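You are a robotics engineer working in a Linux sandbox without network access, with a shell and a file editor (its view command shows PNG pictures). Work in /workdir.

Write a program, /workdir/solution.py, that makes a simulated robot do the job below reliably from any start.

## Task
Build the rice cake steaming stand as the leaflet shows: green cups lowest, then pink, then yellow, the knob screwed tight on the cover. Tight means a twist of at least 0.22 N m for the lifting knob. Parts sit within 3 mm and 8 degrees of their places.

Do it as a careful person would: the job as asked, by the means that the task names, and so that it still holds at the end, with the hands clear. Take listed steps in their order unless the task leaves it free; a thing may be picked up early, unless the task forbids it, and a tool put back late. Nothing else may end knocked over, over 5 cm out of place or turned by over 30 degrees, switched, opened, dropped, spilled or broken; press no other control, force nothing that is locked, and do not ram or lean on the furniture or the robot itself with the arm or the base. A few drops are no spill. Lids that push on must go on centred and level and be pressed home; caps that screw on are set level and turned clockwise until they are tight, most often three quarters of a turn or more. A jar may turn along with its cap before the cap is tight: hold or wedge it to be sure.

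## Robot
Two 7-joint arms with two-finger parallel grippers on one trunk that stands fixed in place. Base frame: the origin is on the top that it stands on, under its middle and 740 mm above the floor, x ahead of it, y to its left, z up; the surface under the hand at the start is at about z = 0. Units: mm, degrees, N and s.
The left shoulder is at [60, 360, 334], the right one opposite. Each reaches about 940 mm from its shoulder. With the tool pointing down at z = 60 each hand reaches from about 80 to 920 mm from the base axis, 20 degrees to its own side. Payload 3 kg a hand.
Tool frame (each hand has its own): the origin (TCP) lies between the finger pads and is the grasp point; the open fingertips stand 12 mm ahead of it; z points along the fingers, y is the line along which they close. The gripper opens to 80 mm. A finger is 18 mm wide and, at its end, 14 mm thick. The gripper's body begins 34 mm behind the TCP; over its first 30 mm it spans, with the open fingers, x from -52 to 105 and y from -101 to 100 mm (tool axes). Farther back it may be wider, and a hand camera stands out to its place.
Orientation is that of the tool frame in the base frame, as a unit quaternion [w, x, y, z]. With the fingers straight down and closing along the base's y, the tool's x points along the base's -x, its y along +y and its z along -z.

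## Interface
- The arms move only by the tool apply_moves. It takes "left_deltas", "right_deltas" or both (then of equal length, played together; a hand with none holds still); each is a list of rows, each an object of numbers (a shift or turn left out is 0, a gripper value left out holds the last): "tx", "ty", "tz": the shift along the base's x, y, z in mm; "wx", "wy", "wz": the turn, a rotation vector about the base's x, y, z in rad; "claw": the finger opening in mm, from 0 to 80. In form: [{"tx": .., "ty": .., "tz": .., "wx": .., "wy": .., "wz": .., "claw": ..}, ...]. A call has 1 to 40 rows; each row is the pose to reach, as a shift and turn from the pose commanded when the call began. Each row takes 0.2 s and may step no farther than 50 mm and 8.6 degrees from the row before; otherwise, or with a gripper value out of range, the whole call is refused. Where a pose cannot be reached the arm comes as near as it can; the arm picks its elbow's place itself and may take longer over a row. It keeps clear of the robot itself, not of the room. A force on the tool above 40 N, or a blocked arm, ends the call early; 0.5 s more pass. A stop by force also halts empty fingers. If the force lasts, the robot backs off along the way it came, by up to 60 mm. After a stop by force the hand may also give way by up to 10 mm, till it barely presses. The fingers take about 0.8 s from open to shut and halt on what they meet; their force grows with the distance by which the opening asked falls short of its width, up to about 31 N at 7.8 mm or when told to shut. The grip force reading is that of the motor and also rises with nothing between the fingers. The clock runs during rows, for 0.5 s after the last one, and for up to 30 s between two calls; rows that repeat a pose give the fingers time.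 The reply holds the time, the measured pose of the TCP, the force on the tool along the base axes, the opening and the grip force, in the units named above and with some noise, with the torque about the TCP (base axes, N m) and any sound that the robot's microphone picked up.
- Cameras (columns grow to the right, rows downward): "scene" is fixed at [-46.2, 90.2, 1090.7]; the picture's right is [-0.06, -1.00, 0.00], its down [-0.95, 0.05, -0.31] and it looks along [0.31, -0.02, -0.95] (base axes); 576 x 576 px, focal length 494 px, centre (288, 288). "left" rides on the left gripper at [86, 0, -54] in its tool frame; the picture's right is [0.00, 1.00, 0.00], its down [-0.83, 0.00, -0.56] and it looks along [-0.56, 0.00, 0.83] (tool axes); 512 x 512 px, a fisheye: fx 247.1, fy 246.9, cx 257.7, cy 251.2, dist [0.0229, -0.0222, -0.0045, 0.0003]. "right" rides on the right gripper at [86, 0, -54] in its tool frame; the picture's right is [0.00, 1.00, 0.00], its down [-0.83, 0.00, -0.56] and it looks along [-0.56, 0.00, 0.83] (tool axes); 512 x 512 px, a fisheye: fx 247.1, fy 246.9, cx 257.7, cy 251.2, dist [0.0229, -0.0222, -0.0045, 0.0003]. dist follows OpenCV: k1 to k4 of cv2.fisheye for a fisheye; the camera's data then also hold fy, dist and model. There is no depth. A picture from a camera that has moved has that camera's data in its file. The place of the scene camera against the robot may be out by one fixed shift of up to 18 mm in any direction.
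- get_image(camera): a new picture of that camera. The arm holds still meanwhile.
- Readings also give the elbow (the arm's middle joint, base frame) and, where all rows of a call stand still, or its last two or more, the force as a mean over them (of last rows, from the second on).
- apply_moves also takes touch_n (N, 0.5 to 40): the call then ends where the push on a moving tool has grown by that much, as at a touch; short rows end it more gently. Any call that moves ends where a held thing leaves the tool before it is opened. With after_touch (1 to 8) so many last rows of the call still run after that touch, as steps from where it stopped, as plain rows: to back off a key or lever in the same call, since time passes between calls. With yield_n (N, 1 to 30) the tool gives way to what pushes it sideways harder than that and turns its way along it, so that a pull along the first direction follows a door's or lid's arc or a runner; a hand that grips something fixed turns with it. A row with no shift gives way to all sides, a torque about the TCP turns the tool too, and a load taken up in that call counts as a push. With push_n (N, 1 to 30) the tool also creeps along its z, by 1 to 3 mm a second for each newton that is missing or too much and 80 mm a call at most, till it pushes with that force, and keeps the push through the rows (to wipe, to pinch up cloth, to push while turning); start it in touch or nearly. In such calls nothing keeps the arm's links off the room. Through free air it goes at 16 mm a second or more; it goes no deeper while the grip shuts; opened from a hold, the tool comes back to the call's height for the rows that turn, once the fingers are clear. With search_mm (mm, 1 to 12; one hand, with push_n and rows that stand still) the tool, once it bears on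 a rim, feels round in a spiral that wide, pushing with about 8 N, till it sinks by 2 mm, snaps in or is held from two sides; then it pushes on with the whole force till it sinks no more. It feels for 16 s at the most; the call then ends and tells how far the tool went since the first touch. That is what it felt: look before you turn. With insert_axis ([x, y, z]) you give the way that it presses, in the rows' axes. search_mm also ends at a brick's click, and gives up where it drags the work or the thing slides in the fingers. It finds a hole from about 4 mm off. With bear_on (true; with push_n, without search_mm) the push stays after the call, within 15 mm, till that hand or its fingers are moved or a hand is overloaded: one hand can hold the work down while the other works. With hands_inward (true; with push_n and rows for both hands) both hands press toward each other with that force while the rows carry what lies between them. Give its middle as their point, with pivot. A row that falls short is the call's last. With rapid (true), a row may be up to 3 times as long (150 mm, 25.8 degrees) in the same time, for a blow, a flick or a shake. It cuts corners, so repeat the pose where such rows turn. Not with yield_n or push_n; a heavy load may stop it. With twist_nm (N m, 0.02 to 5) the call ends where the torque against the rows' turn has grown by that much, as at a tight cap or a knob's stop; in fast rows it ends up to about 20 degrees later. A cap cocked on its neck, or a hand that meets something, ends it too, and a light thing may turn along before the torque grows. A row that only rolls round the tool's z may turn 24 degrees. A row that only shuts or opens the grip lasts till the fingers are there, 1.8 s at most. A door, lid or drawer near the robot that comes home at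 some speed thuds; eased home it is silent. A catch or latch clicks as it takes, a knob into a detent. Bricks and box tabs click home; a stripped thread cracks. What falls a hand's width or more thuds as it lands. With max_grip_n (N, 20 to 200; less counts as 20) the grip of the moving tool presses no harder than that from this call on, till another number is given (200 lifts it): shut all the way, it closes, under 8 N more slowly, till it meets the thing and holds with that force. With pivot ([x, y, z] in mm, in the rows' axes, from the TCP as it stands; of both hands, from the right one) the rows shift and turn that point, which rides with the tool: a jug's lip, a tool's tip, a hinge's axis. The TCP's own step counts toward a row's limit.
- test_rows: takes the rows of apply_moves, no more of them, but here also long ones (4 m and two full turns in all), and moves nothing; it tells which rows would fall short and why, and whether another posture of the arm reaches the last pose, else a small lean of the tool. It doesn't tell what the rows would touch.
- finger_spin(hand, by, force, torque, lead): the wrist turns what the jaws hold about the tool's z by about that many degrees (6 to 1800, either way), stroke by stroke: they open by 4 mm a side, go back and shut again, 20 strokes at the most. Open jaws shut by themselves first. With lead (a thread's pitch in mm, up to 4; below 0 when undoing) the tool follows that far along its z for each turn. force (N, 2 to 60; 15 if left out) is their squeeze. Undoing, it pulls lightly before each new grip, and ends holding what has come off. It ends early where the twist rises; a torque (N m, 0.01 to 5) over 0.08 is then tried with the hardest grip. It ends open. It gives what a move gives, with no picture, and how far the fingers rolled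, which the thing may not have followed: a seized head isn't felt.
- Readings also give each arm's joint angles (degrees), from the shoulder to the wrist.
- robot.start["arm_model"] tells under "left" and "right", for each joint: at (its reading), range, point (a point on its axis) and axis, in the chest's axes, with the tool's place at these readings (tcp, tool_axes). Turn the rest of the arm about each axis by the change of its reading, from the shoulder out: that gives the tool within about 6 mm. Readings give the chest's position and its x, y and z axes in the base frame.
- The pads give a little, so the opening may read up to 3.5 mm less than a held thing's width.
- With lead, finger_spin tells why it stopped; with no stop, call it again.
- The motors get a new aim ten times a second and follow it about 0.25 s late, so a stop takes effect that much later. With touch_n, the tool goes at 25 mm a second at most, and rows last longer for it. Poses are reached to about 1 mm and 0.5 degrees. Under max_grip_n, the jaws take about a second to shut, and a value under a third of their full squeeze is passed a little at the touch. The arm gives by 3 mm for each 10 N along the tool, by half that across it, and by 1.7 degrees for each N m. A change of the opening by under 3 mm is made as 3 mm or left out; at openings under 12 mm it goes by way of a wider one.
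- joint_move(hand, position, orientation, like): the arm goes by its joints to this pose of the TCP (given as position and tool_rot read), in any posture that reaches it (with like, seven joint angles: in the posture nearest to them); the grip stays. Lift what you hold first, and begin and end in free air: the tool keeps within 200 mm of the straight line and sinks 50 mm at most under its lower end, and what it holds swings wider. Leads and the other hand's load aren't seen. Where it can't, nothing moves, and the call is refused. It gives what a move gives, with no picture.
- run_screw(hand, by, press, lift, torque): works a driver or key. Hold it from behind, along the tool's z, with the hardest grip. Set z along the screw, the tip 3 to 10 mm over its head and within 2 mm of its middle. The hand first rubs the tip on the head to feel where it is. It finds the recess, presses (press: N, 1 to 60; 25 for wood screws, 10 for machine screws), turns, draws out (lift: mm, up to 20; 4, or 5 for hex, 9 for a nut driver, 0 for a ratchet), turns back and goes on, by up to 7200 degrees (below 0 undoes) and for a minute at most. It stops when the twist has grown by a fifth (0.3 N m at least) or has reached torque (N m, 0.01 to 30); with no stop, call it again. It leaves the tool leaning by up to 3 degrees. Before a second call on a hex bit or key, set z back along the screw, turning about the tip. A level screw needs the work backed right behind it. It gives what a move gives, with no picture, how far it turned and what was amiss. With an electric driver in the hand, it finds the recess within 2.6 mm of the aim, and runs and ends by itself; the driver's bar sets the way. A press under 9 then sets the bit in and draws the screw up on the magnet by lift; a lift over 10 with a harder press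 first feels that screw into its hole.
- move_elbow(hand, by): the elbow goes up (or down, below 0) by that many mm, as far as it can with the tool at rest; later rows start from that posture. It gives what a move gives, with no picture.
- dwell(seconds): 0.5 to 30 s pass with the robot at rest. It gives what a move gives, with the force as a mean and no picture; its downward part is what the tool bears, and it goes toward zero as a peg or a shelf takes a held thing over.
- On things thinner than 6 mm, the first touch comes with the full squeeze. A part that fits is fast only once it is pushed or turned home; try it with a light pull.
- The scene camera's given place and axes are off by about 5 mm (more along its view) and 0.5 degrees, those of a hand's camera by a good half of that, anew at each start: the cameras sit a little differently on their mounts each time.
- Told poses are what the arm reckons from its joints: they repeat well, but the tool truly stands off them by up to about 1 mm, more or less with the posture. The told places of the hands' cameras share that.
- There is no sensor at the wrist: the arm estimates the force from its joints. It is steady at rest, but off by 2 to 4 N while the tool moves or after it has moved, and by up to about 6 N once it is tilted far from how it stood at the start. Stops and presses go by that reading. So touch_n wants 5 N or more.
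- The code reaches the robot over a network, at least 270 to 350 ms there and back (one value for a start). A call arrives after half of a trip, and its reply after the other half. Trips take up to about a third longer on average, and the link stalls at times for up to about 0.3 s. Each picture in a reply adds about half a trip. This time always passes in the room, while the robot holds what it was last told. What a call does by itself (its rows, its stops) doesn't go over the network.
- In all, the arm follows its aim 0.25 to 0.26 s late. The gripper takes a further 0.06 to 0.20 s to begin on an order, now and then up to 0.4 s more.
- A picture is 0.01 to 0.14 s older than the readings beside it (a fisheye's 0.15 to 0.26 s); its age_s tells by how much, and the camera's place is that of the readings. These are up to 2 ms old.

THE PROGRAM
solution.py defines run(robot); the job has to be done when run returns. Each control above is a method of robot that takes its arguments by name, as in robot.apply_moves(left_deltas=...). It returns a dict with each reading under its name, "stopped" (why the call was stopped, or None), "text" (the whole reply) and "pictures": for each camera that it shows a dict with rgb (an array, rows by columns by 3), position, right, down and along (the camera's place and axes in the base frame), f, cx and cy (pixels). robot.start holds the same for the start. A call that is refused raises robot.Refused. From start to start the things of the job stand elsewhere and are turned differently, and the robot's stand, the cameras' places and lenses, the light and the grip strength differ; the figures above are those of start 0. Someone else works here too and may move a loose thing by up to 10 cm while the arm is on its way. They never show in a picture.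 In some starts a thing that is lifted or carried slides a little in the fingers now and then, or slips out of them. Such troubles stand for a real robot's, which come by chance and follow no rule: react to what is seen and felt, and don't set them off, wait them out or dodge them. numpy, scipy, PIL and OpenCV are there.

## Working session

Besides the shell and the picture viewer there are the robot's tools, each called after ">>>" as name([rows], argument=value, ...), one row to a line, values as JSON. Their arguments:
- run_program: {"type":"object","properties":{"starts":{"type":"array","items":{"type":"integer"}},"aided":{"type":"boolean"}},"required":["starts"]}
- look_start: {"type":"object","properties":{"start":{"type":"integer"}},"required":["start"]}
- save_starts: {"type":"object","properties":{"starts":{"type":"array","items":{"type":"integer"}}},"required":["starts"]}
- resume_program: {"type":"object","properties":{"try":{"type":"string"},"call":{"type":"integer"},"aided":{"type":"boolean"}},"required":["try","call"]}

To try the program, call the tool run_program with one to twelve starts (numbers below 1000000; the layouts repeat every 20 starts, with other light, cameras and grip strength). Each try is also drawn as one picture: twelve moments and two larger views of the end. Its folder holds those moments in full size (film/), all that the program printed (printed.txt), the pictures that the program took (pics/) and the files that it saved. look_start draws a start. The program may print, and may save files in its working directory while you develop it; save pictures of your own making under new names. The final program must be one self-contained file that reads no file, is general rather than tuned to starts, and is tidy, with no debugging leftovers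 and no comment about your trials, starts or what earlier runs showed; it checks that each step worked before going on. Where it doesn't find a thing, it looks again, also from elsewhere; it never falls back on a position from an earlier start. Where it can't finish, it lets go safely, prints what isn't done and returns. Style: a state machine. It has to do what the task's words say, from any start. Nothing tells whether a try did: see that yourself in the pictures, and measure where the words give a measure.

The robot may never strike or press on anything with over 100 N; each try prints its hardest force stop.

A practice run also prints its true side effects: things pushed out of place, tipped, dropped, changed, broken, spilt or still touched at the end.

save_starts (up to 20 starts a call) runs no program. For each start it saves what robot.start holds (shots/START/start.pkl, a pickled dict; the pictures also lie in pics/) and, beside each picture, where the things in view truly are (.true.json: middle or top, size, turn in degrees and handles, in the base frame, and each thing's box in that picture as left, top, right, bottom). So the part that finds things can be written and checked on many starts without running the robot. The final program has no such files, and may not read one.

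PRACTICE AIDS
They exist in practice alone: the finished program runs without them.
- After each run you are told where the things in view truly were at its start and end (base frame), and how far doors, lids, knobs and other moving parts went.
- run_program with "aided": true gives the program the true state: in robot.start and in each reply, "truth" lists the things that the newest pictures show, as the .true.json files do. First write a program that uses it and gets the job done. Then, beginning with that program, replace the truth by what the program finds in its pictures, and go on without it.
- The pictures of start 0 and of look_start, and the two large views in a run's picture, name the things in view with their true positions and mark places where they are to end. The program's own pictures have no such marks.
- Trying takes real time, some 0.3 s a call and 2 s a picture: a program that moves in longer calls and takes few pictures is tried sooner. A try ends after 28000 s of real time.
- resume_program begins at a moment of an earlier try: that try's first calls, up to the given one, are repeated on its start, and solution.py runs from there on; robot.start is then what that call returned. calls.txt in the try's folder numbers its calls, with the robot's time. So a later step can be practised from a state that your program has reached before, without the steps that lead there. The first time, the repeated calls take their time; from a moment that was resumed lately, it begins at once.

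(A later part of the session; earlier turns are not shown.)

```bash
cd /workdir/dev; cat src/30_room.py src/40_vision.py
```

```text
# ---------------------------------------------------------------- the room

SELF_ROOM = 33                  # that the robot keeps between its own links


class Room:
    """The furniture, placed by the wooden board, and the distance that an arm keeps from it."""

    def __init__(self, board, tripod, doubt=0.0):
        self.board, self.tripod, self.doubt = np.asarray(board, float), tripod, doubt
        x, y = self.board
        slope = np.linspace([x + 172, 0, 0], [x + 322, 0, 262], 22)
        self.leaflet = (slope[:, None] + np.linspace([0, y - 492, 0], [0, y - 64, 0], 30)).reshape(-1, 3)
        self.posts = [(x + 245, y + side * (760 - doubt), 90, 520) for side in (1, -1)]     # x, y, radius, top
        self.posts += [(0, 0, 55, 2000), (55, 0, 40, 120), (*tripod[:2], 60, 2000)]
        self.walls = x + 360, y - 865 + doubt, y + 865 - doubt

    def floor(self, points, margin=0.0):
        on_board = (np.abs(points[..., :2] - self.board) < BOARD_HALF + margin).all(-1)
        return BOARD_TOP * on_board

    def free_of_walls(self, points):
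        """The distance of points from the walls and from the things that stand like posts."""
        x, y, z = np.moveaxis(points, -1, 0)
        gaps = [np.maximum(self.walls[0] - x, z - 300), y - self.walls[1], self.walls[2] - y]
        gaps += [np.maximum(np.hypot(x - px, y - py) - radius, z - top) for px, py, radius, top in self.posts]
        return np.min(gaps, axis=0)


def box_distance(points, boxes):
    points = np.ascontiguousarray(points.T)
    beyond = np.maximum(boxes[:, 0, :, None] - points, points - boxes[:, 1, :, None])
    return (np.sqrt((np.maximum(beyond, 0) ** 2).sum(1)) + np.minimum(beyond.max(1), 0)).min(initial=1e3)


def cylinder_distance(points, radius, low, high):
    aside, beyond = norm(points[:, :2]) - radius, np.maximum(low - points[:, 2], points[:, 2] - high)
    return (np.hypot(np.maximum(aside, 0), np.maximum(beyond, 0))
            + np.minimum(np.maximum(aside, beyond), 0)).min(initial=1e3)


def links(hand, joints):
    """Balls that fill an arm from its shoulder to its gripper: centres and radii."""
    centres = [p[..., None, :] + np.einsum('...ij,nj->...ni', R, balls[:, :3] * [1, -SIDE[hand], 1])
               for (p, R), balls in zip(chain(hand, joints), BALLS)]
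    return np.concatenate(centres, -2), np.concatenate(BALLS)[:, 3]


class Obstacles:
    """All that one arm and its load have to keep clear of."""

    def __init__(self, room, parts, other_hand, other_joints, gap, load=None):
        self.room, self.load = room, load
        self.boxes = np.concatenate([BODY, finger_boxes(gap)])
        self.points = np.concatenate([room.leaflet] + [x.pose.place(x.skin(7)) for x in parts])
        self.tall = self.points[self.points[:, 2] > 60][::4]
        self.hull = corners(self.boxes).reshape(-1, 3)
        self.load_hull = load.pose.place(load.skin(15)) if load else np.zeros((0, 3))
        columns = [(s[0], s[1], z) for s in SHOULDER.values() for z in np.arange(0, 340, 20)]
        self.columns = np.array(columns), np.interp(np.array(columns)[:, 2], (100, 170, 260, 320), (84, 92, 92, 110))
        centres, radii = links(other_hand, other_joints)
        gripper = np.array([[0, -65, -60], [0, 65, -60], [0, 0, -30], [60, 0, -70]])
        gripper = Pose(*forward(other_hand, other_joints)).place(gripper)
        self.other = np.r_[centres, gripper], np.r_[radii, [62.0] * 4] + SELF_ROOM

    def for_tool(self, tool, load_too=True):
        """The clearance of the gripper and of what it holds from things, the bench aside."""
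        near = tool.local(self.points[norm(self.points - tool.p) < 240])
        gap = min(box_distance(near, self.boxes), cylinder_distance(near, 52, -260, -100))
        hull = self.hull
        if self.load and load_too:
            local = self.load.pose.local(near)
            gap = min(gap, *(cylinder_distance(local, *solid) for solid in SOLIDS[self.load.kind]))
            hull = np.r_[hull, self.load_hull]
        hull = tool.place(hull)
        for centres, radii in (self.columns, self.other):
            gap = min(gap, (cdist(hull, centres) - radii).min())
        return min(gap, self.room.free_of_walls(hull).min())

    def over_bench(self, tool):
        """The gripper's height over the table or the board."""
        hull = tool.place(self.hull)
        return (hull[:, 2] - self.room.floor(hull, 6)).min()

    def lowest(self, tool):
        return tool.place(np.r_[self.hull, self.load_hull])[:, 2].min()

    def for_arm(self, hand, joints):
        """The clearance of the arm's links, for rows of joint angles."""
        centres, radii = links(hand, joints)
        centres, radii = centres[..., 2:, :], radii[2:]
        gaps = np.minimum(self.room.free_of_walls(centres), centres[..., 2] - 30)
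        gaps = np.minimum(gaps, norm(centres[..., None, :] - self.tall).min(-1)) - 14
        gaps = np.minimum(gaps, (norm(centres[..., None, :] - self.other[0]) - self.other[1]).min(-1))
        own = (norm(centres[..., -5:, None, :] - self.columns[0]) - self.columns[1]).min(-1) - SELF_ROOM
        return np.minimum((gaps - radii).min(-1), (own - radii[-5:]).min(-1))


# ---------------------------------------------------------------- pictures

WOOD = np.array([0.32, -0.34])                  # the board's log red/green and blue/green
CUP_HEM, CUP_TOE, KNOB_ROUND = 2.5, 6.0, 2.5    # radii of rounded edges
CUP_MOUTH, CUP_LINING = 19.35, 16.5              # inner radius, and the top of the steel inside


class Camera:
    """What has been learnt about a hand's camera: its seat on the mount and its colour cast."""

    def __init__(self):
        self.mount = Pose(np.zeros(3), np.eye(3))
        self.wood = WOOD
        self.brightness = 100.0

    def balance(self, view):
        """Takes the board's wood as the colour reference."""
        sample = view.smooth[60:260, 100:410].reshape(-1, 3)
        chroma = np.log(sample[:, [0, 2]] / sample[:, [1]])
        for radius in (0.13, 0.11, 0.09, 0.08, 0.08):
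            near = norm(chroma - self.wood) < radius
            if near.any():
                self.wood = np.median(chroma[near], axis=0)
                self.brightness = np.median(sample[near, 1])


class View:
    """A fisheye picture from a hand, with the tool's pose and opening at the time."""

    def __init__(self, picture, camera, tool, gap):
        u, _, v = np.linalg.svd(np.array([picture[k] for k in ('right', 'down', 'along')]).T)
        self.told = Pose(np.array(picture['position'], float), u @ v)
        self.focal = np.array([picture['f'], picture['fy']])
        self.centre = np.array([picture['cx'], picture['cy']]) - 0.5
        self.warp = np.r_[picture['dist'][::-1], 1]
        self.rgb = picture['rgb'].astype(np.float32)
        self.camera, self.tool, self.gap = camera, tool, gap
        self.tints = {}

    @property
    def pose(self):
        return self.told @ self.camera.mount

    def project(self, points):
        v = self.pose.local(points)
        off = norm(v[..., :2]) + 1e-9
        angle = np.arctan2(off, v[..., 2])
        scale = angle * np.polyval(self.warp, np.minimum(angle, 1.3) ** 2) / off
        return v[..., :2] * scale[..., None] * self.focal + self.centre

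    def rays(self, pixels):
        v = (pixels - self.centre) / self.focal
        angle = off = norm(v) + 1e-9
        for _ in range(4):
            angle = off / np.polyval(self.warp, np.minimum(angle, 1.3) ** 2)
        local = np.concatenate([v * (np.sin(angle) / off)[..., None], np.cos(angle)[..., None]], -1)
        return local @ self.pose.R.T

    @cached_property
    def smooth(self):
        return cv2.GaussianBlur(self.rgb, (0, 0), 0.7) + 4

    @cached_property
    def light(self):
        """Brightness and two colour differences, in linear light, where blur leaves edges in place."""
        mix = np.array([[0.58, 0.58, 0.58], [1.8, -1.8, 0], [0.7, 0.7, -1.4]], np.float32)
        return cv2.transform((self.rgb + 8) ** 2, mix)

    def contrast(self, lines):
        """The light along lines of pixels, scaled so that steps count in the shade as well."""
        profile = read(self.light, lines)
        return 7.5 * profile / (profile[..., :1].mean(1, keepdims=True) + 1) ** 0.75

    @cached_property
    def frame(self):
        """Where the picture shows neither the lens's rim nor the gripper's body."""
        rows, columns = np.indices(self.rgb.shape[:2])
        mask = (np.hypot(columns - self.centre[0], rows - self.centre[1]) < 258).astype(np.uint8)
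        mask[:2] = mask[-2:] = mask[:, :2] = mask[:, -2:] = 0
        edge = np.linspace([19, -103, -33], [19, 103, -33], 15)
        body = np.r_[self.project(self.tool.place(edge)), [[512, 512], [0, 512]]]
        cv2.fillPoly(mask, [body.round().astype(np.int32)], 0)
        return mask

    @cached_property
    def open(self):
        """Where it doesn't show the fingers either."""
        mask = self.frame.copy()
        for box in corners(finger_boxes(self.gap)):
            self.paint(mask, self.tool.place(box), 0, 2)
        return mask

    def shows(self, points):
        pixels = self.project(points)
        between = np.abs(self.tool.local(points)[:, 1]) < self.gap / 2 - 1
        return np.where(between, read(self.frame, pixels), read(self.open, pixels)) > 0

    def paint(self, mask, points, value, grow=0):
        hull = cv2.convexHull(self.project(points).round().astype(np.int32))
        cv2.fillConvexPoly(mask, hull, value)
        if grow:
            cv2.polylines(mask, [hull], True, value, 2 * grow)

    def cover(self, mask, part, value, grow=0):
        """Paints the part's silhouette into a mask."""
        for radius, low, high in SOLIDS[part.kind]:
            ring = radius * spokes(32)
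            points = part.pose.place(np.r_[ring + low * UP, ring + high * UP])
            ahead = unit(self.pose.local(points))[:, 2] > 0.2
            if ahead.sum() > 2:
                self.paint(mask, points[ahead], value, grow)

    def tint(self, name):
        """How much each pixel looks like a material, from 0 to 1."""
        if not self.tints:
            red, green, blue = np.moveaxis(np.log(self.smooth), -1, 0)
            red, blue = red - green - self.camera.wood[0], blue - green - self.camera.wood[1]
            rosy, pale = (red + blue) * 0.707, (blue - red) * 0.707

            def ramp(value, low, high):
                return np.clip((value - low) / (high - low), 0, 1).astype(np.float32)

            leafy = ramp(-rosy, 0.1, 0.28)
            steel = ramp(pale, 0.24, 0.36) * ramp(np.abs(rosy), 0.2, 0.12)
            shade = self.smooth[..., 1] / self.camera.brightness
            self.tints = {
                'pink': ramp(rosy, 0.03, 0.15), 'green': leafy * ramp(pale, 0.03, 0.12),
                'yellow': leafy * ramp(pale, 0.12, 0.03), 'steel': steel,
                'black': np.maximum(steel, ramp(shade, 0.5, 0.3) * ramp(np.abs(rosy), 0.35, 0.25)),
                'wood': ramp(pale, 0.15, 0.07) * ramp(np.abs(rosy + 0.01), 0.15, 0.09)}
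        return self.tints[name]


def read(image, pixels):
    """Samples an image at an array of pixel positions."""
    shape = pixels.shape[:-1] + image.shape[2:]
    if not pixels.size:
        return np.zeros(shape, image.dtype)
    return cv2.remap(image, pixels.astype(np.float32).reshape(len(pixels), -1, 2), None, cv2.INTER_LINEAR).reshape(shape)


def material(part):
    return part.colour or ('black' if part.kind == 'knob' else 'steel')


# ---------------------------------------------------------------- fitting parts to pictures

def outline(part, eye):
    """The edges of a part that an eye could see: points, tangents, outward directions, and
    whether the part's material ends there."""
    eye = part.pose.local(eye)
    found = []

    def add(points, along, outward, ends):
        found.append(np.c_[points, np.broadcast_to(along, points.shape),
                           np.broadcast_to(outward, points.shape), np.full(len(points), ends)])

    def crease(radius, z, facing, count, ends=True, sign=1, centre=0):
        if facing * (eye[2] - z) > 0:
            out = spokes(count)
            add(centre + radius * out + z * UP, np.cross(UP, out), sign * out, ends)

    def rounded(radius, z, facing, fillet, count):
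        out = spokes(count)
        core = (radius - fillet) * out + (z - facing * fillet) * UP
        normal = unit(np.cross(np.cross(UP, out), eye - core))
        normal *= np.sign(((out + facing * UP) * normal).sum(1))[:, None]
        on = ((normal * out).sum(1) > 0) & (normal[:, 2] * facing > 0)
        add((core + fillet * normal)[on], np.cross(UP, out)[on], normal[on], True)

    def flanks(radius, low, high, count, ends=True):
        if norm(eye[:2]) > 1.2 * radius:
            for side in (1, -1):
                out = about_z(bearing(eye) + side * np.degrees(np.arccos(radius / norm(eye[:2]))))[:, 0]
                add(np.linspace(radius * out + low * UP, radius * out + high * UP, count), UP, out, ends)

    def square(half, z, facing):
        if facing * (eye[2] - z) > 0:
            for out in spokes(4) @ about_z(45):
                along = np.cross(UP, out)
                add(half * (out + np.linspace(-0.6, 0.6, 5)[:, None] * along) + z * UP, along, out, False)

    (inner, _, step), (outer, _, top) = SOLIDS[part.kind][:2]
    if part.kind == 'cup':
        rounded(outer, top, 1, 0.5, 48)
        rounded(outer, step, -1, CUP_HEM, 48)
        rounded(inner, 0, -1, CUP_TOE, 36)
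        flanks(outer, step + 2, top - 1, 6)
        flanks(inner, CUP_TOE + 1, step - 1, 3)
        if eye[2] - top > 0.25 * norm(eye[:2]):
            crease(CUP_MOUTH, top, 1, 36, False, -1)
    elif part.kind == 'knob':
        rounded(outer, top, 1, KNOB_ROUND, 40)
        rounded(outer, step, -1, KNOB_ROUND, 40)
        rounded(inner, 0, -1, 0.5, 24)
        flanks(outer, step + 3, top - 3, 4)
        flanks(inner, 1, step - 1, 4)
    elif part.kind == 'base':
        crease(inner, step, 1, 72)
        crease(outer, top, 1, 24, False)
        shoulder = SOLIDS['base'][2][2]
        posts = ROD_HALF * np.sqrt(2) * spokes(4)
        aside = wrap(bearing((posts - eye).T) - bearing(-eye))
        for post in posts[[aside.argmin(), aside.argmax()]]:
            add(np.linspace(post + (top + 6) * UP, post + (shoulder - 6) * UP, 28), UP, unit(post), False)
        if eye[2] - shoulder > 2 * norm(eye[:2]):
            square(ROD_HALF, shoulder - ROD_CHAMFER, 1)
        flanks(3, shoulder + 1, HEIGHT['base'] - 1, 4, False)
        crease(3, HEIGHT['base'], 1, 12, False)
    else:
        for z, facing in ((PLATE, 1), (0, -1)):
            crease(inner, z, facing, 72)
            for seat in SEATS if part.kind == 'tier' else ():
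                crease(SEAT_RADIUS, z, facing, 20, sign=-1, centre=seat)
        crease(outer, top, 1, 20, False)
        square(BORE_HALF, top, 1)
        square(BORE_HALF, 0, -1)
    rows = np.concatenate(found)
    R = part.pose.R.T
    return part.pose.place(rows[:, :3]), rows[:, 3:6] @ R, rows[:, 6:9] @ R, rows[:, 9] > 0


def trace(view, part, others=()):
    """The part's outline as far as the view shows it: points, tangents, pixels, outward
    normals in the picture and whether the material ends there."""
    eye = view.pose.p
    points, along, outward, ends = outline(part, eye)
    pixels, ahead, outside = view.project(np.stack([points, points + along / 4, points + outward / 4]))
    normals = unit((ahead - pixels)[:, ::-1] * [1, -1])
    normals *= np.sign(((outside - pixels) * normals).sum(1))[:, None]
    seen = view.shows(points) & ~part.hides(points, eye, -1.2, True)
    ends = ends & ~part.hides(points, 2 * points - eye, -1.2, True)
    for other in others:
        if other is not part and in_line(eye, other, part):
            seen &= ~other.hides(points + 4 * unit(eye - points), eye, 1.0)
    return points[seen], along[seen], pixels[seen], normals[seen], ends[seen]


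def in_line(eye, a, b):
    """Whether two parts may overlap as the eye sees them."""
    ways = np.array([a.middle, b.middle]) - eye
    sizes = np.array([np.hypot(WIDTH[x.kind], HEIGHT[x.kind] / 2) for x in (a, b)])
    apart = np.arccos(np.clip(unit(ways).prod(0).sum(), -1, 1))
    return apart < np.arcsin(np.minimum(sizes / norm(ways), 1)).sum()


def find_edges(view, part, others, reach):
    """Looks for the picture's edge across each outline point: by the material where the
    reach is long, else by contrast. Gives the points and the planes of sight through the edges."""
    points, along, pixels, normals, ends = trace(view, part, others)
    if len(points) == 0:
        return points, points
    step = 0.5 if reach > 3 else 0.25
    offsets = np.arange(-reach - 2, reach + 2.01, step)
    lines = pixels[:, None] + offsets[:, None] * normals[:, None]
    sideways = (normals[:, ::-1] * [1, -1])[:, None]
    sample = partial(read, view.tint(material(part))) if reach > 3 else view.contrast
    profile = sum(sample(lines + k * sideways) for k in (-1, 0, 1)) / 3
    taps = np.arange(-2, 2.01, step)
    kernel = taps * np.exp(-0.5 * (taps / 0.7) ** 2)
    slope = cv2.filter2D(profile, -1, (kernel / (kernel @ taps))[None], borderType=cv2.BORDER_REPLICATE)
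    strength, least = (-slope * ends[:, None], 0.08) if reach > 3 else (norm(slope), 4.0)
    before, here, after = strength[:, :-2], strength[:, 1:-1], strength[:, 2:]
    peaks = np.where((here >= before) & (here > after) & (here > least), here, 0)
    peaks = peaks * np.exp(-0.5 * (offsets[1:-1] / reach) ** 2) * (np.abs(offsets[1:-1]) <= reach)
    best = np.arange(len(points)), peaks.argmax(1)
    bend = np.minimum(before[best] - 2 * here[best] + after[best], -1e-6)
    shift = offsets[1:-1][best[1]] + step * (before[best] - after[best]) / (2 * bend)
    good = peaks[best] > 0
    sight = view.rays((pixels + shift[:, None] * normals)[good])
    return points[good], unit(np.cross(sight, along[good]))


def fit(parts, views, others=(), spread=(10, 10, 10, 10, 10, 10), reaches=(8, 5, 2.5, 1.5, 1.5),
        held=False, camera=None):
    """Moves the parts, as one body, till their outlines lie on the pictures' edges. Spread is how
    far they may be from where they were thought to be, in shift and turn, along the tool's axes
    for a held part. With a camera, its seat on the mount is found as well."""
    axes = views[0].tool.R if held else np.eye(3)
    stiffness = 1 / np.r_[spread, 10, 10, 10, 1, 1, 1] ** 2
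    moved = np.zeros(12)
    for reach in reaches:
        rows, errors, pivot = [np.zeros((0, 12))], [np.zeros(0)], parts[0].middle
        for view, part in itertools.product(views, parts):
            points, planes = find_edges(view, part, others, reach)
            sight = points - view.pose.p
            planes = planes * (view.focal[0] / norm(sight))[:, None]
            row = np.zeros((len(points), 12))
            row[:, :6] = np.c_[planes @ axes, np.radians(np.cross(points - pivot, planes)) @ axes]
            if camera:
                row[:, 6:] = -np.c_[planes @ view.pose.R, np.radians(np.cross(sight, planes)) @ view.pose.R]
            rows.append(row)
            errors.append((planes * sight).sum(1))
        rows, errors = np.concatenate(rows), np.concatenate(errors)
        change, tolerance = np.zeros(12), max(0.35, reach / 5)
        for scale in (3, 2, 1, 1, 1):
            weight = 1 / (1 + ((errors + rows @ change) / (scale * tolerance)) ** 2) / (4 * tolerance) ** 2
            change = -np.linalg.solve((rows.T * weight) @ rows + np.diag(stiffness),
                                      (rows.T * weight) @ errors + stiffness * moved)
        moved += change
        for part in parts:
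            part.pose = Pose(pivot + axes @ change[:3], turn(axes @ change[3:6])) @ (part.pose + -pivot)
        if camera:
            camera.mount = camera.mount @ Pose(change[6:9], turn(change[9:]))


def support(part, views, others=()):
    """The share of the part's visible outline at which its material does end, and the number
    of outline points that this rests on."""
    marks = []
    for view in views:
        points, _, pixels, normals, ends = trace(view, part, others)
        if ends.any():
            across = np.array([-2.2, -1.2, -0.6, 0.6, 1.4, 2.4])[:, None] * normals[ends, None]
            values = read(view.tint(material(part)), pixels[ends, None] + across)
            marks.append(np.clip(1.8 * (values[:, :3].max(1) - values[:, 3:].min(1)), 0, 1))
    marks = np.concatenate(marks) if marks else np.zeros(0)
    return marks.sum() / max(len(marks), 1), len(marks)


def resemblance(part, views, others=()):
    """How well the part's material fills its silhouette and no more, from 0 to 1."""
    grid = np.mgrid[-1:1:31j, -1:1:31j, 0:1].reshape(3, -1).T
    disc = grid[norm(grid) <= 1] * 1.15 * np.hypot(WIDTH[part.kind], HEIGHT[part.kind] / 2)
    wrong = area = 1.0
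    for view in views:
        eye = view.pose.p
        ways = part.middle + disc @ swing(UP, unit(part.middle - eye)).T - eye
        pixels = view.project(eye + ways)
        expected = silhouette = part.hides(eye + 3 * ways, eye)
        counts = view.shows(eye + ways)
        start, rays = part.pose.local(eye), ways @ part.pose.R
        if part.kind == 'cup' and start[2] > HEIGHT['cup']:
            mouth, lining = (norm((start + rays * (z - start[2]) / (rays[:, 2:] + 1e-9))[:, :2]) < CUP_MOUTH
                             for z in (HEIGHT['cup'], CUP_LINING))
            counts &= ~mouth | lining
            expected = silhouette & ~mouth
        for other in others:
            if other is not part and in_line(eye, other, part):
                counts &= ~other.hides(eye + np.where(silhouette, 1, 3)[:, None] * ways, eye, 1.0)
        wrong += np.abs(read(view.tint(material(part)), pixels) - expected)[counts].sum()
        area += (silhouette & counts).sum()
    return max(0.0, 1 - wrong / area)
```

```bash
cd /workdir/dev; cat src/45_find.py src/50_hand.py
```

```text
# ---------------------------------------------------------------- finding things

CELL = 3.0


def bench_grid(y, half_length):
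    xs, ys = np.meshgrid(np.arange(110, 725, CELL), np.arange(y - half_length, y + half_length, CELL))
    return np.stack([xs, ys, 0 * xs], -1)


def from_above(views, grid, images, masks):
    """Lays one image for each view on a level grid; the nearest view counts most. Gives values
    from -1 to 1, and 0 where nothing is seen."""
    total, weights = 0.0, 1e-9
    for view, image, mask in zip(views, images, masks):
        pixels = view.project(grid)
        sight = grid - view.pose.p
        weight = read(mask, pixels) * (sight[..., 2] < -0.3 * norm(sight)) * (400 / norm(sight)) ** 6
        total, weights = total + weight * (2 * read(image, pixels) - 1), weights + weight
    return (total / weights).astype(np.float32)


def find_board(views):
    grid = bench_grid(0, 900) + BOARD_TOP * UP
    bare = [v.open * (sum(v.tint(name) for name in ('black', *COLOURS)) < 0.3) for v in views]
    wood = from_above(views, grid, [v.tint('wood') for v in views], [m.astype(np.uint8) for m in bare])
    size = tuple(int(n) for n in 2 * (BOARD_HALF // CELL) + 1)
    match = cv2.boxFilter(wood, -1, size, borderType=cv2.BORDER_CONSTANT)
    return grid.reshape(-1, 3)[match.argmax(), :2] if match.max() > 0.3 else None


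def best_views(views, point, count):
    """The views that show a point best."""
    def remoteness(view):
        off_centre = norm(view.project(point) - view.centre) / 258
        return norm(point - view.pose.p) * (1 + off_centre ** 4)

    showing = [view for view in views if view.shows(point[None])[0]]
    return sorted(showing, key=remoteness)[:count]


def square_marks(half, z):
    return (about_z(90.0 * np.arange(4)) @ np.linspace([half, -0.8 * half, z], [half, 0.8 * half, z], 8).T
            ).transpose(0, 2, 1).reshape(-1, 3)


def match_marks(view, pose, bright, dark, shift):
    """Shifts and turns a pose in its own plane till some points lie on bright spots of the
    picture, and others on dark ones. Gives the pose and the contrast between them."""
    def shade(marks, trials):
        points = pose.place((trials * [1, 1, 0])[:, None] + marks @ about_z(-trials[:, 2]))
        return np.log(read(view.smooth[..., 1], view.project(points)) + 20).mean(1)

    steps = np.mgrid[-1:1:13j, -1:1:13j, -1:1:13j].reshape(3, -1).T * [shift, shift, 45]
    for trials in (steps, steps / 4, steps / 16):
        contrast = shade(bright, trials) - shade(dark, trials)
        x, y, yaw = trials[contrast.argmax()]
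        pose = pose @ level(x, y, 0, yaw)
    return pose, contrast.max()


def bore_yaw(plate, view):
    """How far the plate's square bore is turned from where it was thought to be."""
    top = HEIGHT[plate.kind]
    pose, _ = match_marks(view, plate.pose, square_marks(BORE_HALF + 0.6, top), square_marks(BORE_HALF - 0.6, top), 2)
    return (plate.pose.inverse() @ pose).yaw


def find_tip(base, view):
    """Where the base stands, as told by the dark chamfers round the rod's end and round its stud."""
    end, top = SOLIDS['base'][3][1:]
    bright = np.r_[square_marks(3.2, end), square_marks(5.6, end - 3)[::2], 1.6 * spokes(16) + top * UP]
    dark = np.r_[square_marks(4.35, end - 1.5), square_marks(4.35, end - 1.5)[::2], 2.75 * spokes(16) + (top - 0.5) * UP]
    return match_marks(view, base.pose, bright, dark, 4)


def resting(kind, colour, R, view, point, floor):
    """A part that rests on the floor, with the given axes, where the view sees the point."""
    part = Part(kind, Pose(np.zeros(3), R), colour)
    rise = floor - part.underside()
    eye = view.pose.p
    spot = part.pose.p if kind in FLAT else part.middle
    seen_at = eye + (point - eye) * (spot[2] + rise + 3 - eye[2]) / (point[2] - eye[2])
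    part.pose += np.r_[seen_at[:2] - spot[:2], rise]
    return part


def mark(part, views, others):
    """How surely the views show the part just as it is thought to lie, from 0 to 1."""
    share, count = support(part, views, others)
    if part.kind in FLAT:
        return share * min(1, count / 50)
    return np.sqrt(share * min(1, count / 25)) * resemblance(part, views, others)


def missing(part, view, others):
    """Whether the view shows plainly that the part is not there."""
    return support(part, [view], others)[1] > 50 and resemblance(part, [view], others) < 0.25


def identify(kind, colour, point, views, others, floors, sure=0.75):
    """Tries a kind of part in the ways that it can lie at a point; gives the best one and its mark."""
    views = best_views(views, point, 3)
    if not views:
        return None, 0

    def rated(part):
        astray = min(abs(part.underside() - floor) for floor in floors)
        return part, mark(part, views, others) * np.clip(1.15 - astray / 30, 0.5, 1)

    def tried(axes, tipping, reaches):
        parts = [resting(kind, colour, R, views[0], point, floor) for R in axes for floor in floors]
        for part in parts:
            fit([part], views, others, (12, 12, 3, tipping, tipping, 20), reaches)
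        return sorted(map(rated, parts), key=lambda result: -result[1])

    yaws = (0, 22, 45, 67) if kind == 'tier' else (0,)
    results = tried(about_z(np.array(yaws)), 10 if kind in PLATES else 1, (12, 8, 5, 3.5, 2.5, 1.5))
    if kind not in FLAT and results[0][1] < sure:
        axes = [about_z(way) @ about_y(tilt) for tilt in (50, 90) for way in range(0, 360, 45)]
        for part, _ in tried(axes + [about_y(180)], 10, (8, 5, 3.5))[:3]:
            fit([part], views, others, (5, 5, 3, 8, 8, 8), (3.5, 2.5, 1.5))
            results.append((part, rated(part)[1] - 0.03))
    return max(results, key=lambda result: result[1])


def levelled(part, floors):
    """Sets a part that stands nearly upright flat on the floor that is nearest to its foot."""
    floor = min(floors, key=lambda floor: abs(part.pose.p[2] - floor))
    if part.pose.tilt < 4 and abs(part.pose.p[2] - floor) < 5:
        part.pose = level(*part.middle[:2], floor, part.pose.yaw)
    return part


def floors_at(point, room, parts, margin):
    """The heights of what a thing near a point may lie on."""
    plates = [part for part in parts if part.kind in FLAT and part.pose.tilt < 4
              and norm(part.pose.p[:2] - point[:2]) < WIDTH[part.kind] + margin + part.pose.p[2] - BOARD_TOP]
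    tops = sorted(part.pose.p[2] + SOLIDS[part.kind][0][2] for part in plates)
    return {*(float(room.floor(point, side * margin)) for side in (-1, 1)), *(top for top in tops[-1:] if top > 20)}


def discover(views, room, known, wanted):
    """Finds parts that the known ones do not account for. Wanted is a list of (kind, colour)."""
    found, wanted = [], list(wanted)
    grid = bench_grid(room.board[1], 660)
    offsets = CELL * np.hypot(*np.mgrid[-32:33, -32:33])
    searches = [('steel', 18, 72, 0.45, [('tier', ''), ('cover', ''), ('base', '')])]
    searches += [(colour, 32, 24, 0.1, [('cup', colour)]) for colour in COLOURS]
    searches += [('black', 24, 15, 0.45, [('knob', '')])]
    for tint, height, radius, least, sorts in searches:
        core, halo = offsets < radius, (offsets > radius + 5) & (offsets < radius + 14)
        kernel = (core / core.sum() - (tint not in COLOURS) * 0.7 * halo / halo.sum()).astype(np.float32)
        masks, tried = [view.open.copy() for view in views], np.zeros(grid.shape[:2], bool)
        for view, mask in zip(views, masks):
            for strip in np.array_split(room.leaflet.reshape(22, 30, 3), 6, axis=1):
                view.paint(mask, strip.reshape(-1, 3), 0, 8)
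        explained = [part for part in known + found if tint not in COLOURS or part.colour == tint]
        for _ in range(12):
            if not any(sort in wanted for sort in sorts):
                break
            for (view, mask), part in itertools.product(zip(views, masks), explained):
                view.cover(mask, part, 0, 3)
            amount = from_above(views, grid + height * UP, [view.tint(tint) for view in views], masks)
            match = np.where(tried, 0, cv2.filter2D(np.where(amount == 0, 0, (amount + 1) / 2), -1, kernel))
            if match.max() < least:
                break
            point = grid.reshape(-1, 3)[match.argmax()] + height * UP
            tried |= norm(grid[..., :2] - point[:2]) < 1.2 * radius
            floors, explained = floors_at(point, room, known, 15), []
            for sort in sorts:
                part, sureness = identify(*sort, point, views, known + found, floors)
                if sureness > (0.7 if tint == 'steel' else 0.4):
                    explained = [part]
                    if sort in wanted:
                        wanted.remove(sort)
                        found.append(levelled(part, floors))
                        part.checked = tint == 'steel' or (tint != 'black' and sureness > 0.55 and part.pose.tilt < 5)
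                    break
    return found


# ---------------------------------------------------------------- driving a hand

class Setback(Exception):
    """A step did not go as planned."""


class Refusal(Setback):
    """The robot would not make a move."""


class Hand:
    """One arm with its gripper and camera."""

    def __init__(self, robot, name, readings):
        self.robot, self.name, self.readings = robot, name, readings
        self.camera = Camera()
        self.load = None        # the part that it holds, with its pose in the tool's axes
        self.home = None        # the posture in which it waits
        self.posture = self.joints      # the one that it was last sent to
        self.shunned = []       # postures that the arm would not work in

    def reading(self, name):
        return np.array(self.readings[f'{self.name}_{name}'], float)

    @property
    def tool(self):
        return Pose(self.reading('position'), Rotation.from_quat(np.roll(self.reading('tool_rot'), -1)).as_matrix())

    @property
    def joints(self):
        return self.reading('joint angles')

    @property
    def gap(self):
        return float(self.reading('finger_gap'))

    @property
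    def wound(self):
        """How far the last joint is turned clockwise from the middle of its range."""
        return (self.joints[6] - LIMITS[6].mean()) * MIRROR[self.name][6]

    @property
    def carried(self):
        """What it holds, as it is in the room."""
        return replace(self.load, pose=self.tool @ self.load.pose)

    def call(self, control, **arguments):
        try:
            reply = getattr(self.robot, control)(**arguments)
        except self.robot.Refused as refusal:
            raise Refusal(f'{control} was refused: {refusal}') from refusal
        self.readings.update(reply)
        if 'left the tool' in (reply['stopped'] or ''):
            raise Setback(f'something slipped out of the {self.name} hand')
        return reply

    def play(self, rows, **options):
        return self.call('apply_moves', **{f'{self.name}_deltas': rows}, **options)['stopped']

    def grip(self, opening, **options):
        self.play([{'claw': float(opening)}], **options)

    def follow(self, poses, **options):
        """Moves the tool through a row of poses; tells whether a touch stopped it."""
        tool = self.tool
        rows = [np.r_[pose.p - tool.p, np.radians(turn_of(pose.R @ tool.R.T))].tolist() for pose in poses]
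        return bool(self.play([dict(zip(('tx', 'ty', 'tz', 'wx', 'wy', 'wz'), row)) for row in rows], **options))

    def slide(self, target, step=35.0, **options):
        """Moves the tool along a straight line; tells whether a touch stopped it."""
        tool = self.tool
        shift, spin = target.p - tool.p, turn_of(target.R @ tool.R.T)
        count = int(np.clip(np.ceil(max(norm(shift) / step, norm(spin) / 7)), 1, 40))
        return self.follow([Pose(tool.p + share * shift, turn(share * spin) @ tool.R)
                            for share in np.arange(1, count + 1) / count], **options)

    def roll(self, angle, step, axis=None, **options):
        """Turns the tool clockwise about its own axis, or about another; tells whether it was stopped."""
        spin = np.radians(angle) * (self.tool.axis if axis is None else axis)
        count = int(abs(angle) / step - 1e-6) + 1
        return bool(self.play([dict(zip(('wx', 'wy', 'wz'), (spin * share).tolist()))
                               for share in np.arange(1, count + 1) / count], **options))

    def arrived(self, target):
        if norm(self.tool.p - target.p) > 4 or norm(turn_of(target.R @ self.tool.R.T)) > 3:
            self.shunned.append(self.posture)
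            raise Setback(f'the {self.name} hand fell short')

    def go(self, target, step=35.0):
        """A straight move that has to arrive."""
        if self.slide(target, step):
            raise Setback(f'the {self.name} hand met something on its way')
        self.arrived(target)

    def travel(self, route):
        """Goes through a row of postures, in steps that leave the arm no choice of way."""
        self.posture = route[-1]
        for start, goal in zip([self.joints, *route], route):
            count = int(np.ceil(np.abs(goal - start).max() / (45 if self.load else 70)))
            for joints in np.linspace(start, goal, count + 1)[1:]:
                self.assume(joints)

    def assume(self, joints):
        """Goes to a posture near by: by the joints or, where that is refused, by the tool's way there."""
        goal = Pose(*forward(self.name, joints))
        try:
            stopped = self.call('joint_move', hand=self.name, position=goal.p.tolist(), like=joints.tolist(),
                                orientation=np.roll(Rotation.from_matrix(goal.R).as_quat(), 1).tolist())['stopped']
        except Refusal:
            stopped = self.follow(map(Pose, *forward(self.name, np.linspace(self.joints, joints, 29)[1:])))
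        if stopped:
            raise Setback(f'the {self.name} arm was stopped on its way')
        self.arrived(goal)

    def look(self):
        picture = self.robot.get_image(camera=self.name)['pictures'][self.name]
        return View(picture, self.camera, self.tool, self.gap)


# ---------------------------------------------------------------- planning

HEADROOM = 68                   # loads are carried this high, above all that lies about


@dataclass(eq=False)
class Reach:
    """A way to a piece of work: the arm goes to the first pose by its joints, and on from there
    in straight lines."""
    path: list
    cost: float = 0.0
    aim: object = None          # what it is for: a hold on a part, or a place for one
    joints: np.ndarray = None


def discomfort(hand, joints):
    """Near the joints' limits or far from the plain posture, the arm strays from its planned way."""
    _, (elbow, _), (wrist, _), (tcp, _) = chain(hand.name, joints)
    room, twists = slack(joints), np.abs(joints[:, [2, 4]])
    cost = 3 * np.maximum(0, 22 - room) + 20 * np.maximum(0, 12 - room) + 0.25 * np.maximum(0, 640 - elbow[:, 2])
    cost += (0.4 * np.maximum(0, twists - 35) + 3 * np.maximum(0, twists - 75)).sum(1)
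    for posture in hand.shunned:
        *_, (bad_wrist, _), (bad_tcp, _) = chain(hand.name, posture)
        cost += 250 * ((norm(wrist - bad_wrist) < 60) & (norm(tcp - bad_tcp) < 90))
    return cost


def best_posture(hand, obstacles, path):
    """The posture to begin a path in, and its cost."""
    chain = [inverse(hand.name, path[0])]
    cost = 0.08 * np.abs(chain[0] - hand.joints).sum(1)
    for pose in path[1:]:
        postures = inverse(hand.name, pose)
        if not len(postures) or not len(cost):
            return None, np.inf
        apart = (np.abs(chain[-1][:, None] - postures) * [0.4, 1, 0.4, 1, 1, 1, 1]).max(-1)
        chain.append(postures[apart.argmin(1)])
        cost = cost + np.where(apart.min(1) < 45, np.maximum(0, apart.min(1) - 20), np.inf)
    cost = cost + np.max([discomfort(hand, postures) for postures in chain], axis=0)
    few = np.argsort(cost)[:60:4]
    if not len(few):
        return None, np.inf
    gaps = obstacles.for_arm(hand.name, np.array([chain[0][few], chain[-1][few]])).min(0)
    cost = np.where(gaps > 0, cost[few] + 2 * np.maximum(0, 25 - gaps), np.inf)
    return chain[0][few[cost.argmin()]], cost.min()


def clearance(obstacles, path):
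    """How near the gripper comes to things on the last leg of a path, or its load before that."""
    work, above = path[-1], path[max(len(path) - 2, 0)]
    gap = min(obstacles.for_tool(work, False), 4 * obstacles.over_bench(work))
    if gap > 0:
        gap = min(gap, obstacles.for_tool(path[0]))
    if gap > 0 and above is not work:
        gap = min(gap, *(obstacles.for_tool(work + (above.p - work.p) * share, False) for share in (0.3, 0.6)))
    return gap


def best_reach(hand, obstacles, options, least=2.5, ample=14.0):
    """The cheapest of some reaches that is clear of things and within the arm's range."""
    def awkward(option):
        tool = option.path[-1]
        natural = bearing(tool.p - SHOULDER[hand.name])
        return 0.08 * abs(wrap(bearing(-tool.R[:, 0]) - natural))

    best, postures_tried = Reach([], np.inf), 0
    for option in sorted(options, key=lambda option: option.cost + awkward(option)):
        cost = option.cost + awkward(option)
        if cost >= best.cost or (best.path and postures_tried > 30):
            break
        gap = clearance(obstacles, option.path)
        cost += 100 * max(0, 1 - gap / ample) ** 2
        if gap >= least and cost < best.cost:
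            joints, strain = best_posture(hand, obstacles, option.path)
            postures_tried += 1
            if cost + strain < best.cost:
                best = replace(option, cost=cost + strain, joints=joints)
    return best if best.path else None


def waiting_posture(hand, obstacles):
    """With the hand far to the side, and the shoulder turned so that it is slim from the front."""
    for way in SIDE[hand.name] * np.arange(70, -21, -15):
        tool = Pose(SHOULDER[hand.name] + about_z(way) @ [400, 0, 25], tool_axes(way))
        postures = inverse(hand.name, tool)
        joints = postures[(discomfort(hand, postures) + np.abs(postures[:, 0])).argmin()]
        if min(obstacles.for_tool(tool), obstacles.for_arm(hand.name, joints)) > 30:
            return joints
    raise Setback(f'the {hand.name} arm has no place to wait')


def find_route(hand, obstacles, goal, dice):
    """A row of postures that leads clear of everything from where the arm is to a goal. Trees of
    postures grow from both ends till they meet."""
    start = hand.joints
    ends = [Pose(*forward(hand.name, joints)) for joints in (start, goal)]
    end_gaps = [(tool.p, obstacles.for_tool(tool), obstacles.for_arm(hand.name, joints), obstacles.lowest(tool))
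                for tool, joints in zip(ends, (start, goal))]
    steepest = max(-0.8 if hand.load else -0.45, *(tool.axis[2] + 0.1 for tool in ends))

    def advance(a, b):
        """The share of the direct way between two postures that is clear."""
        p, R = forward(hand.name, np.linspace(a, b, 9))
        length = norm(np.diff(p, axis=0)).sum() + 100 * norm(np.diff(R, axis=0).reshape(8, 9)).sum()
        joints = np.linspace(a, b, 2 + int(length / 18))
        p, R = forward(hand.name, joints)
        wanted = np.array([22.0, 15.0, HEADROOM + obstacles.room.doubt])
        for at, *gaps in end_gaps:
            wanted = np.minimum(wanted, np.array(gaps) - 2 + 0.12 * norm(p - at)[:, None])
        for index, (tool, (gap, arm_gap, low)) in enumerate(zip(map(Pose, p, R), wanted)):
            if index and (tool.axis[2] > steepest or obstacles.lowest(tool) < low or obstacles.for_tool(tool) < gap
                          or obstacles.for_arm(hand.name, joints[index]) < arm_gap):
                return (index - 1) / (len(joints) - 1)
        return 1

    def wander(joints):
        """A posture near by, mostly with the tool higher and more upright."""
        p, R = forward(hand.name, joints)
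        size = dice.uniform(0.2, 1)
        p = np.minimum(p + size * dice.normal([0, 0, 80], 70), [1e3, 1e3, 440])
        R = about_z(size * dice.normal(0, 30)) @ turn(dice.uniform(0, size) * turn_of(swing(R[:, 2], -UP))) @ R
        postures = inverse(hand.name, Pose(p, R))
        postures = postures[discomfort(hand, postures) < max(80, *discomfort(hand, joints[None]))]
        costs = norm(postures - joints) + dice.uniform(0, 1.5) * discomfort(hand, postures)
        return postures[costs.argmin()] if len(postures) else joints

    def shortened(way):
        route = []
        while len(way) > 1:
            index = next((index for index in range(len(way) - 1, 1, -1) if advance(way[0], way[index]) == 1), 1)
            route, way = route + [way[index]], way[index:]
        return route

    if advance(start, goal) == 1:
        return [goal]
    trees, routes = ([[start]], [[goal]]), []       # each branch is the row of postures from the root
    for attempt in range(1200):
        side = attempt % 2
        branch = trees[side][int(len(trees[side]) * dice.random())]
        joints = wander(branch[-1])
        if advance(branch[-1], joints) == 1:
            branch = [*branch, joints]
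            other = min(trees[1 - side], key=lambda other: norm(other[-1] - joints) * dice.uniform(1, 1.3))
            share = advance(joints, other[-1])
            trees[side].append(branch)
            if share == 1:
                routes.append(shortened((branch + other[::-1])[::-1 if side else 1]))
            elif share > 0.25:
                trees[side].append([*branch, joints + 0.8 * share * (other[-1] - joints)])
        if len(routes) > 2 or (routes and attempt > 40):
            return min(routes, key=lambda route: (norm(np.diff([start, *route], axis=0)) + 25).sum())
    hand.shunned.append(goal)
    raise Setback(f'the {hand.name} arm finds no clear way')


def viewpoints(point, distance, headings, leans, cost=lambda heading, lean: 0):
    """Reaches from which the camera has a point in the middle of its picture."""
    for heading, lean in itertools.product(headings, leans):
        R = tool_axes(heading, lean)
        yield Reach([Pose(point - R @ (CAMERA_AT + distance * CAMERA_LOOKS), R)], cost(heading, lean))
```

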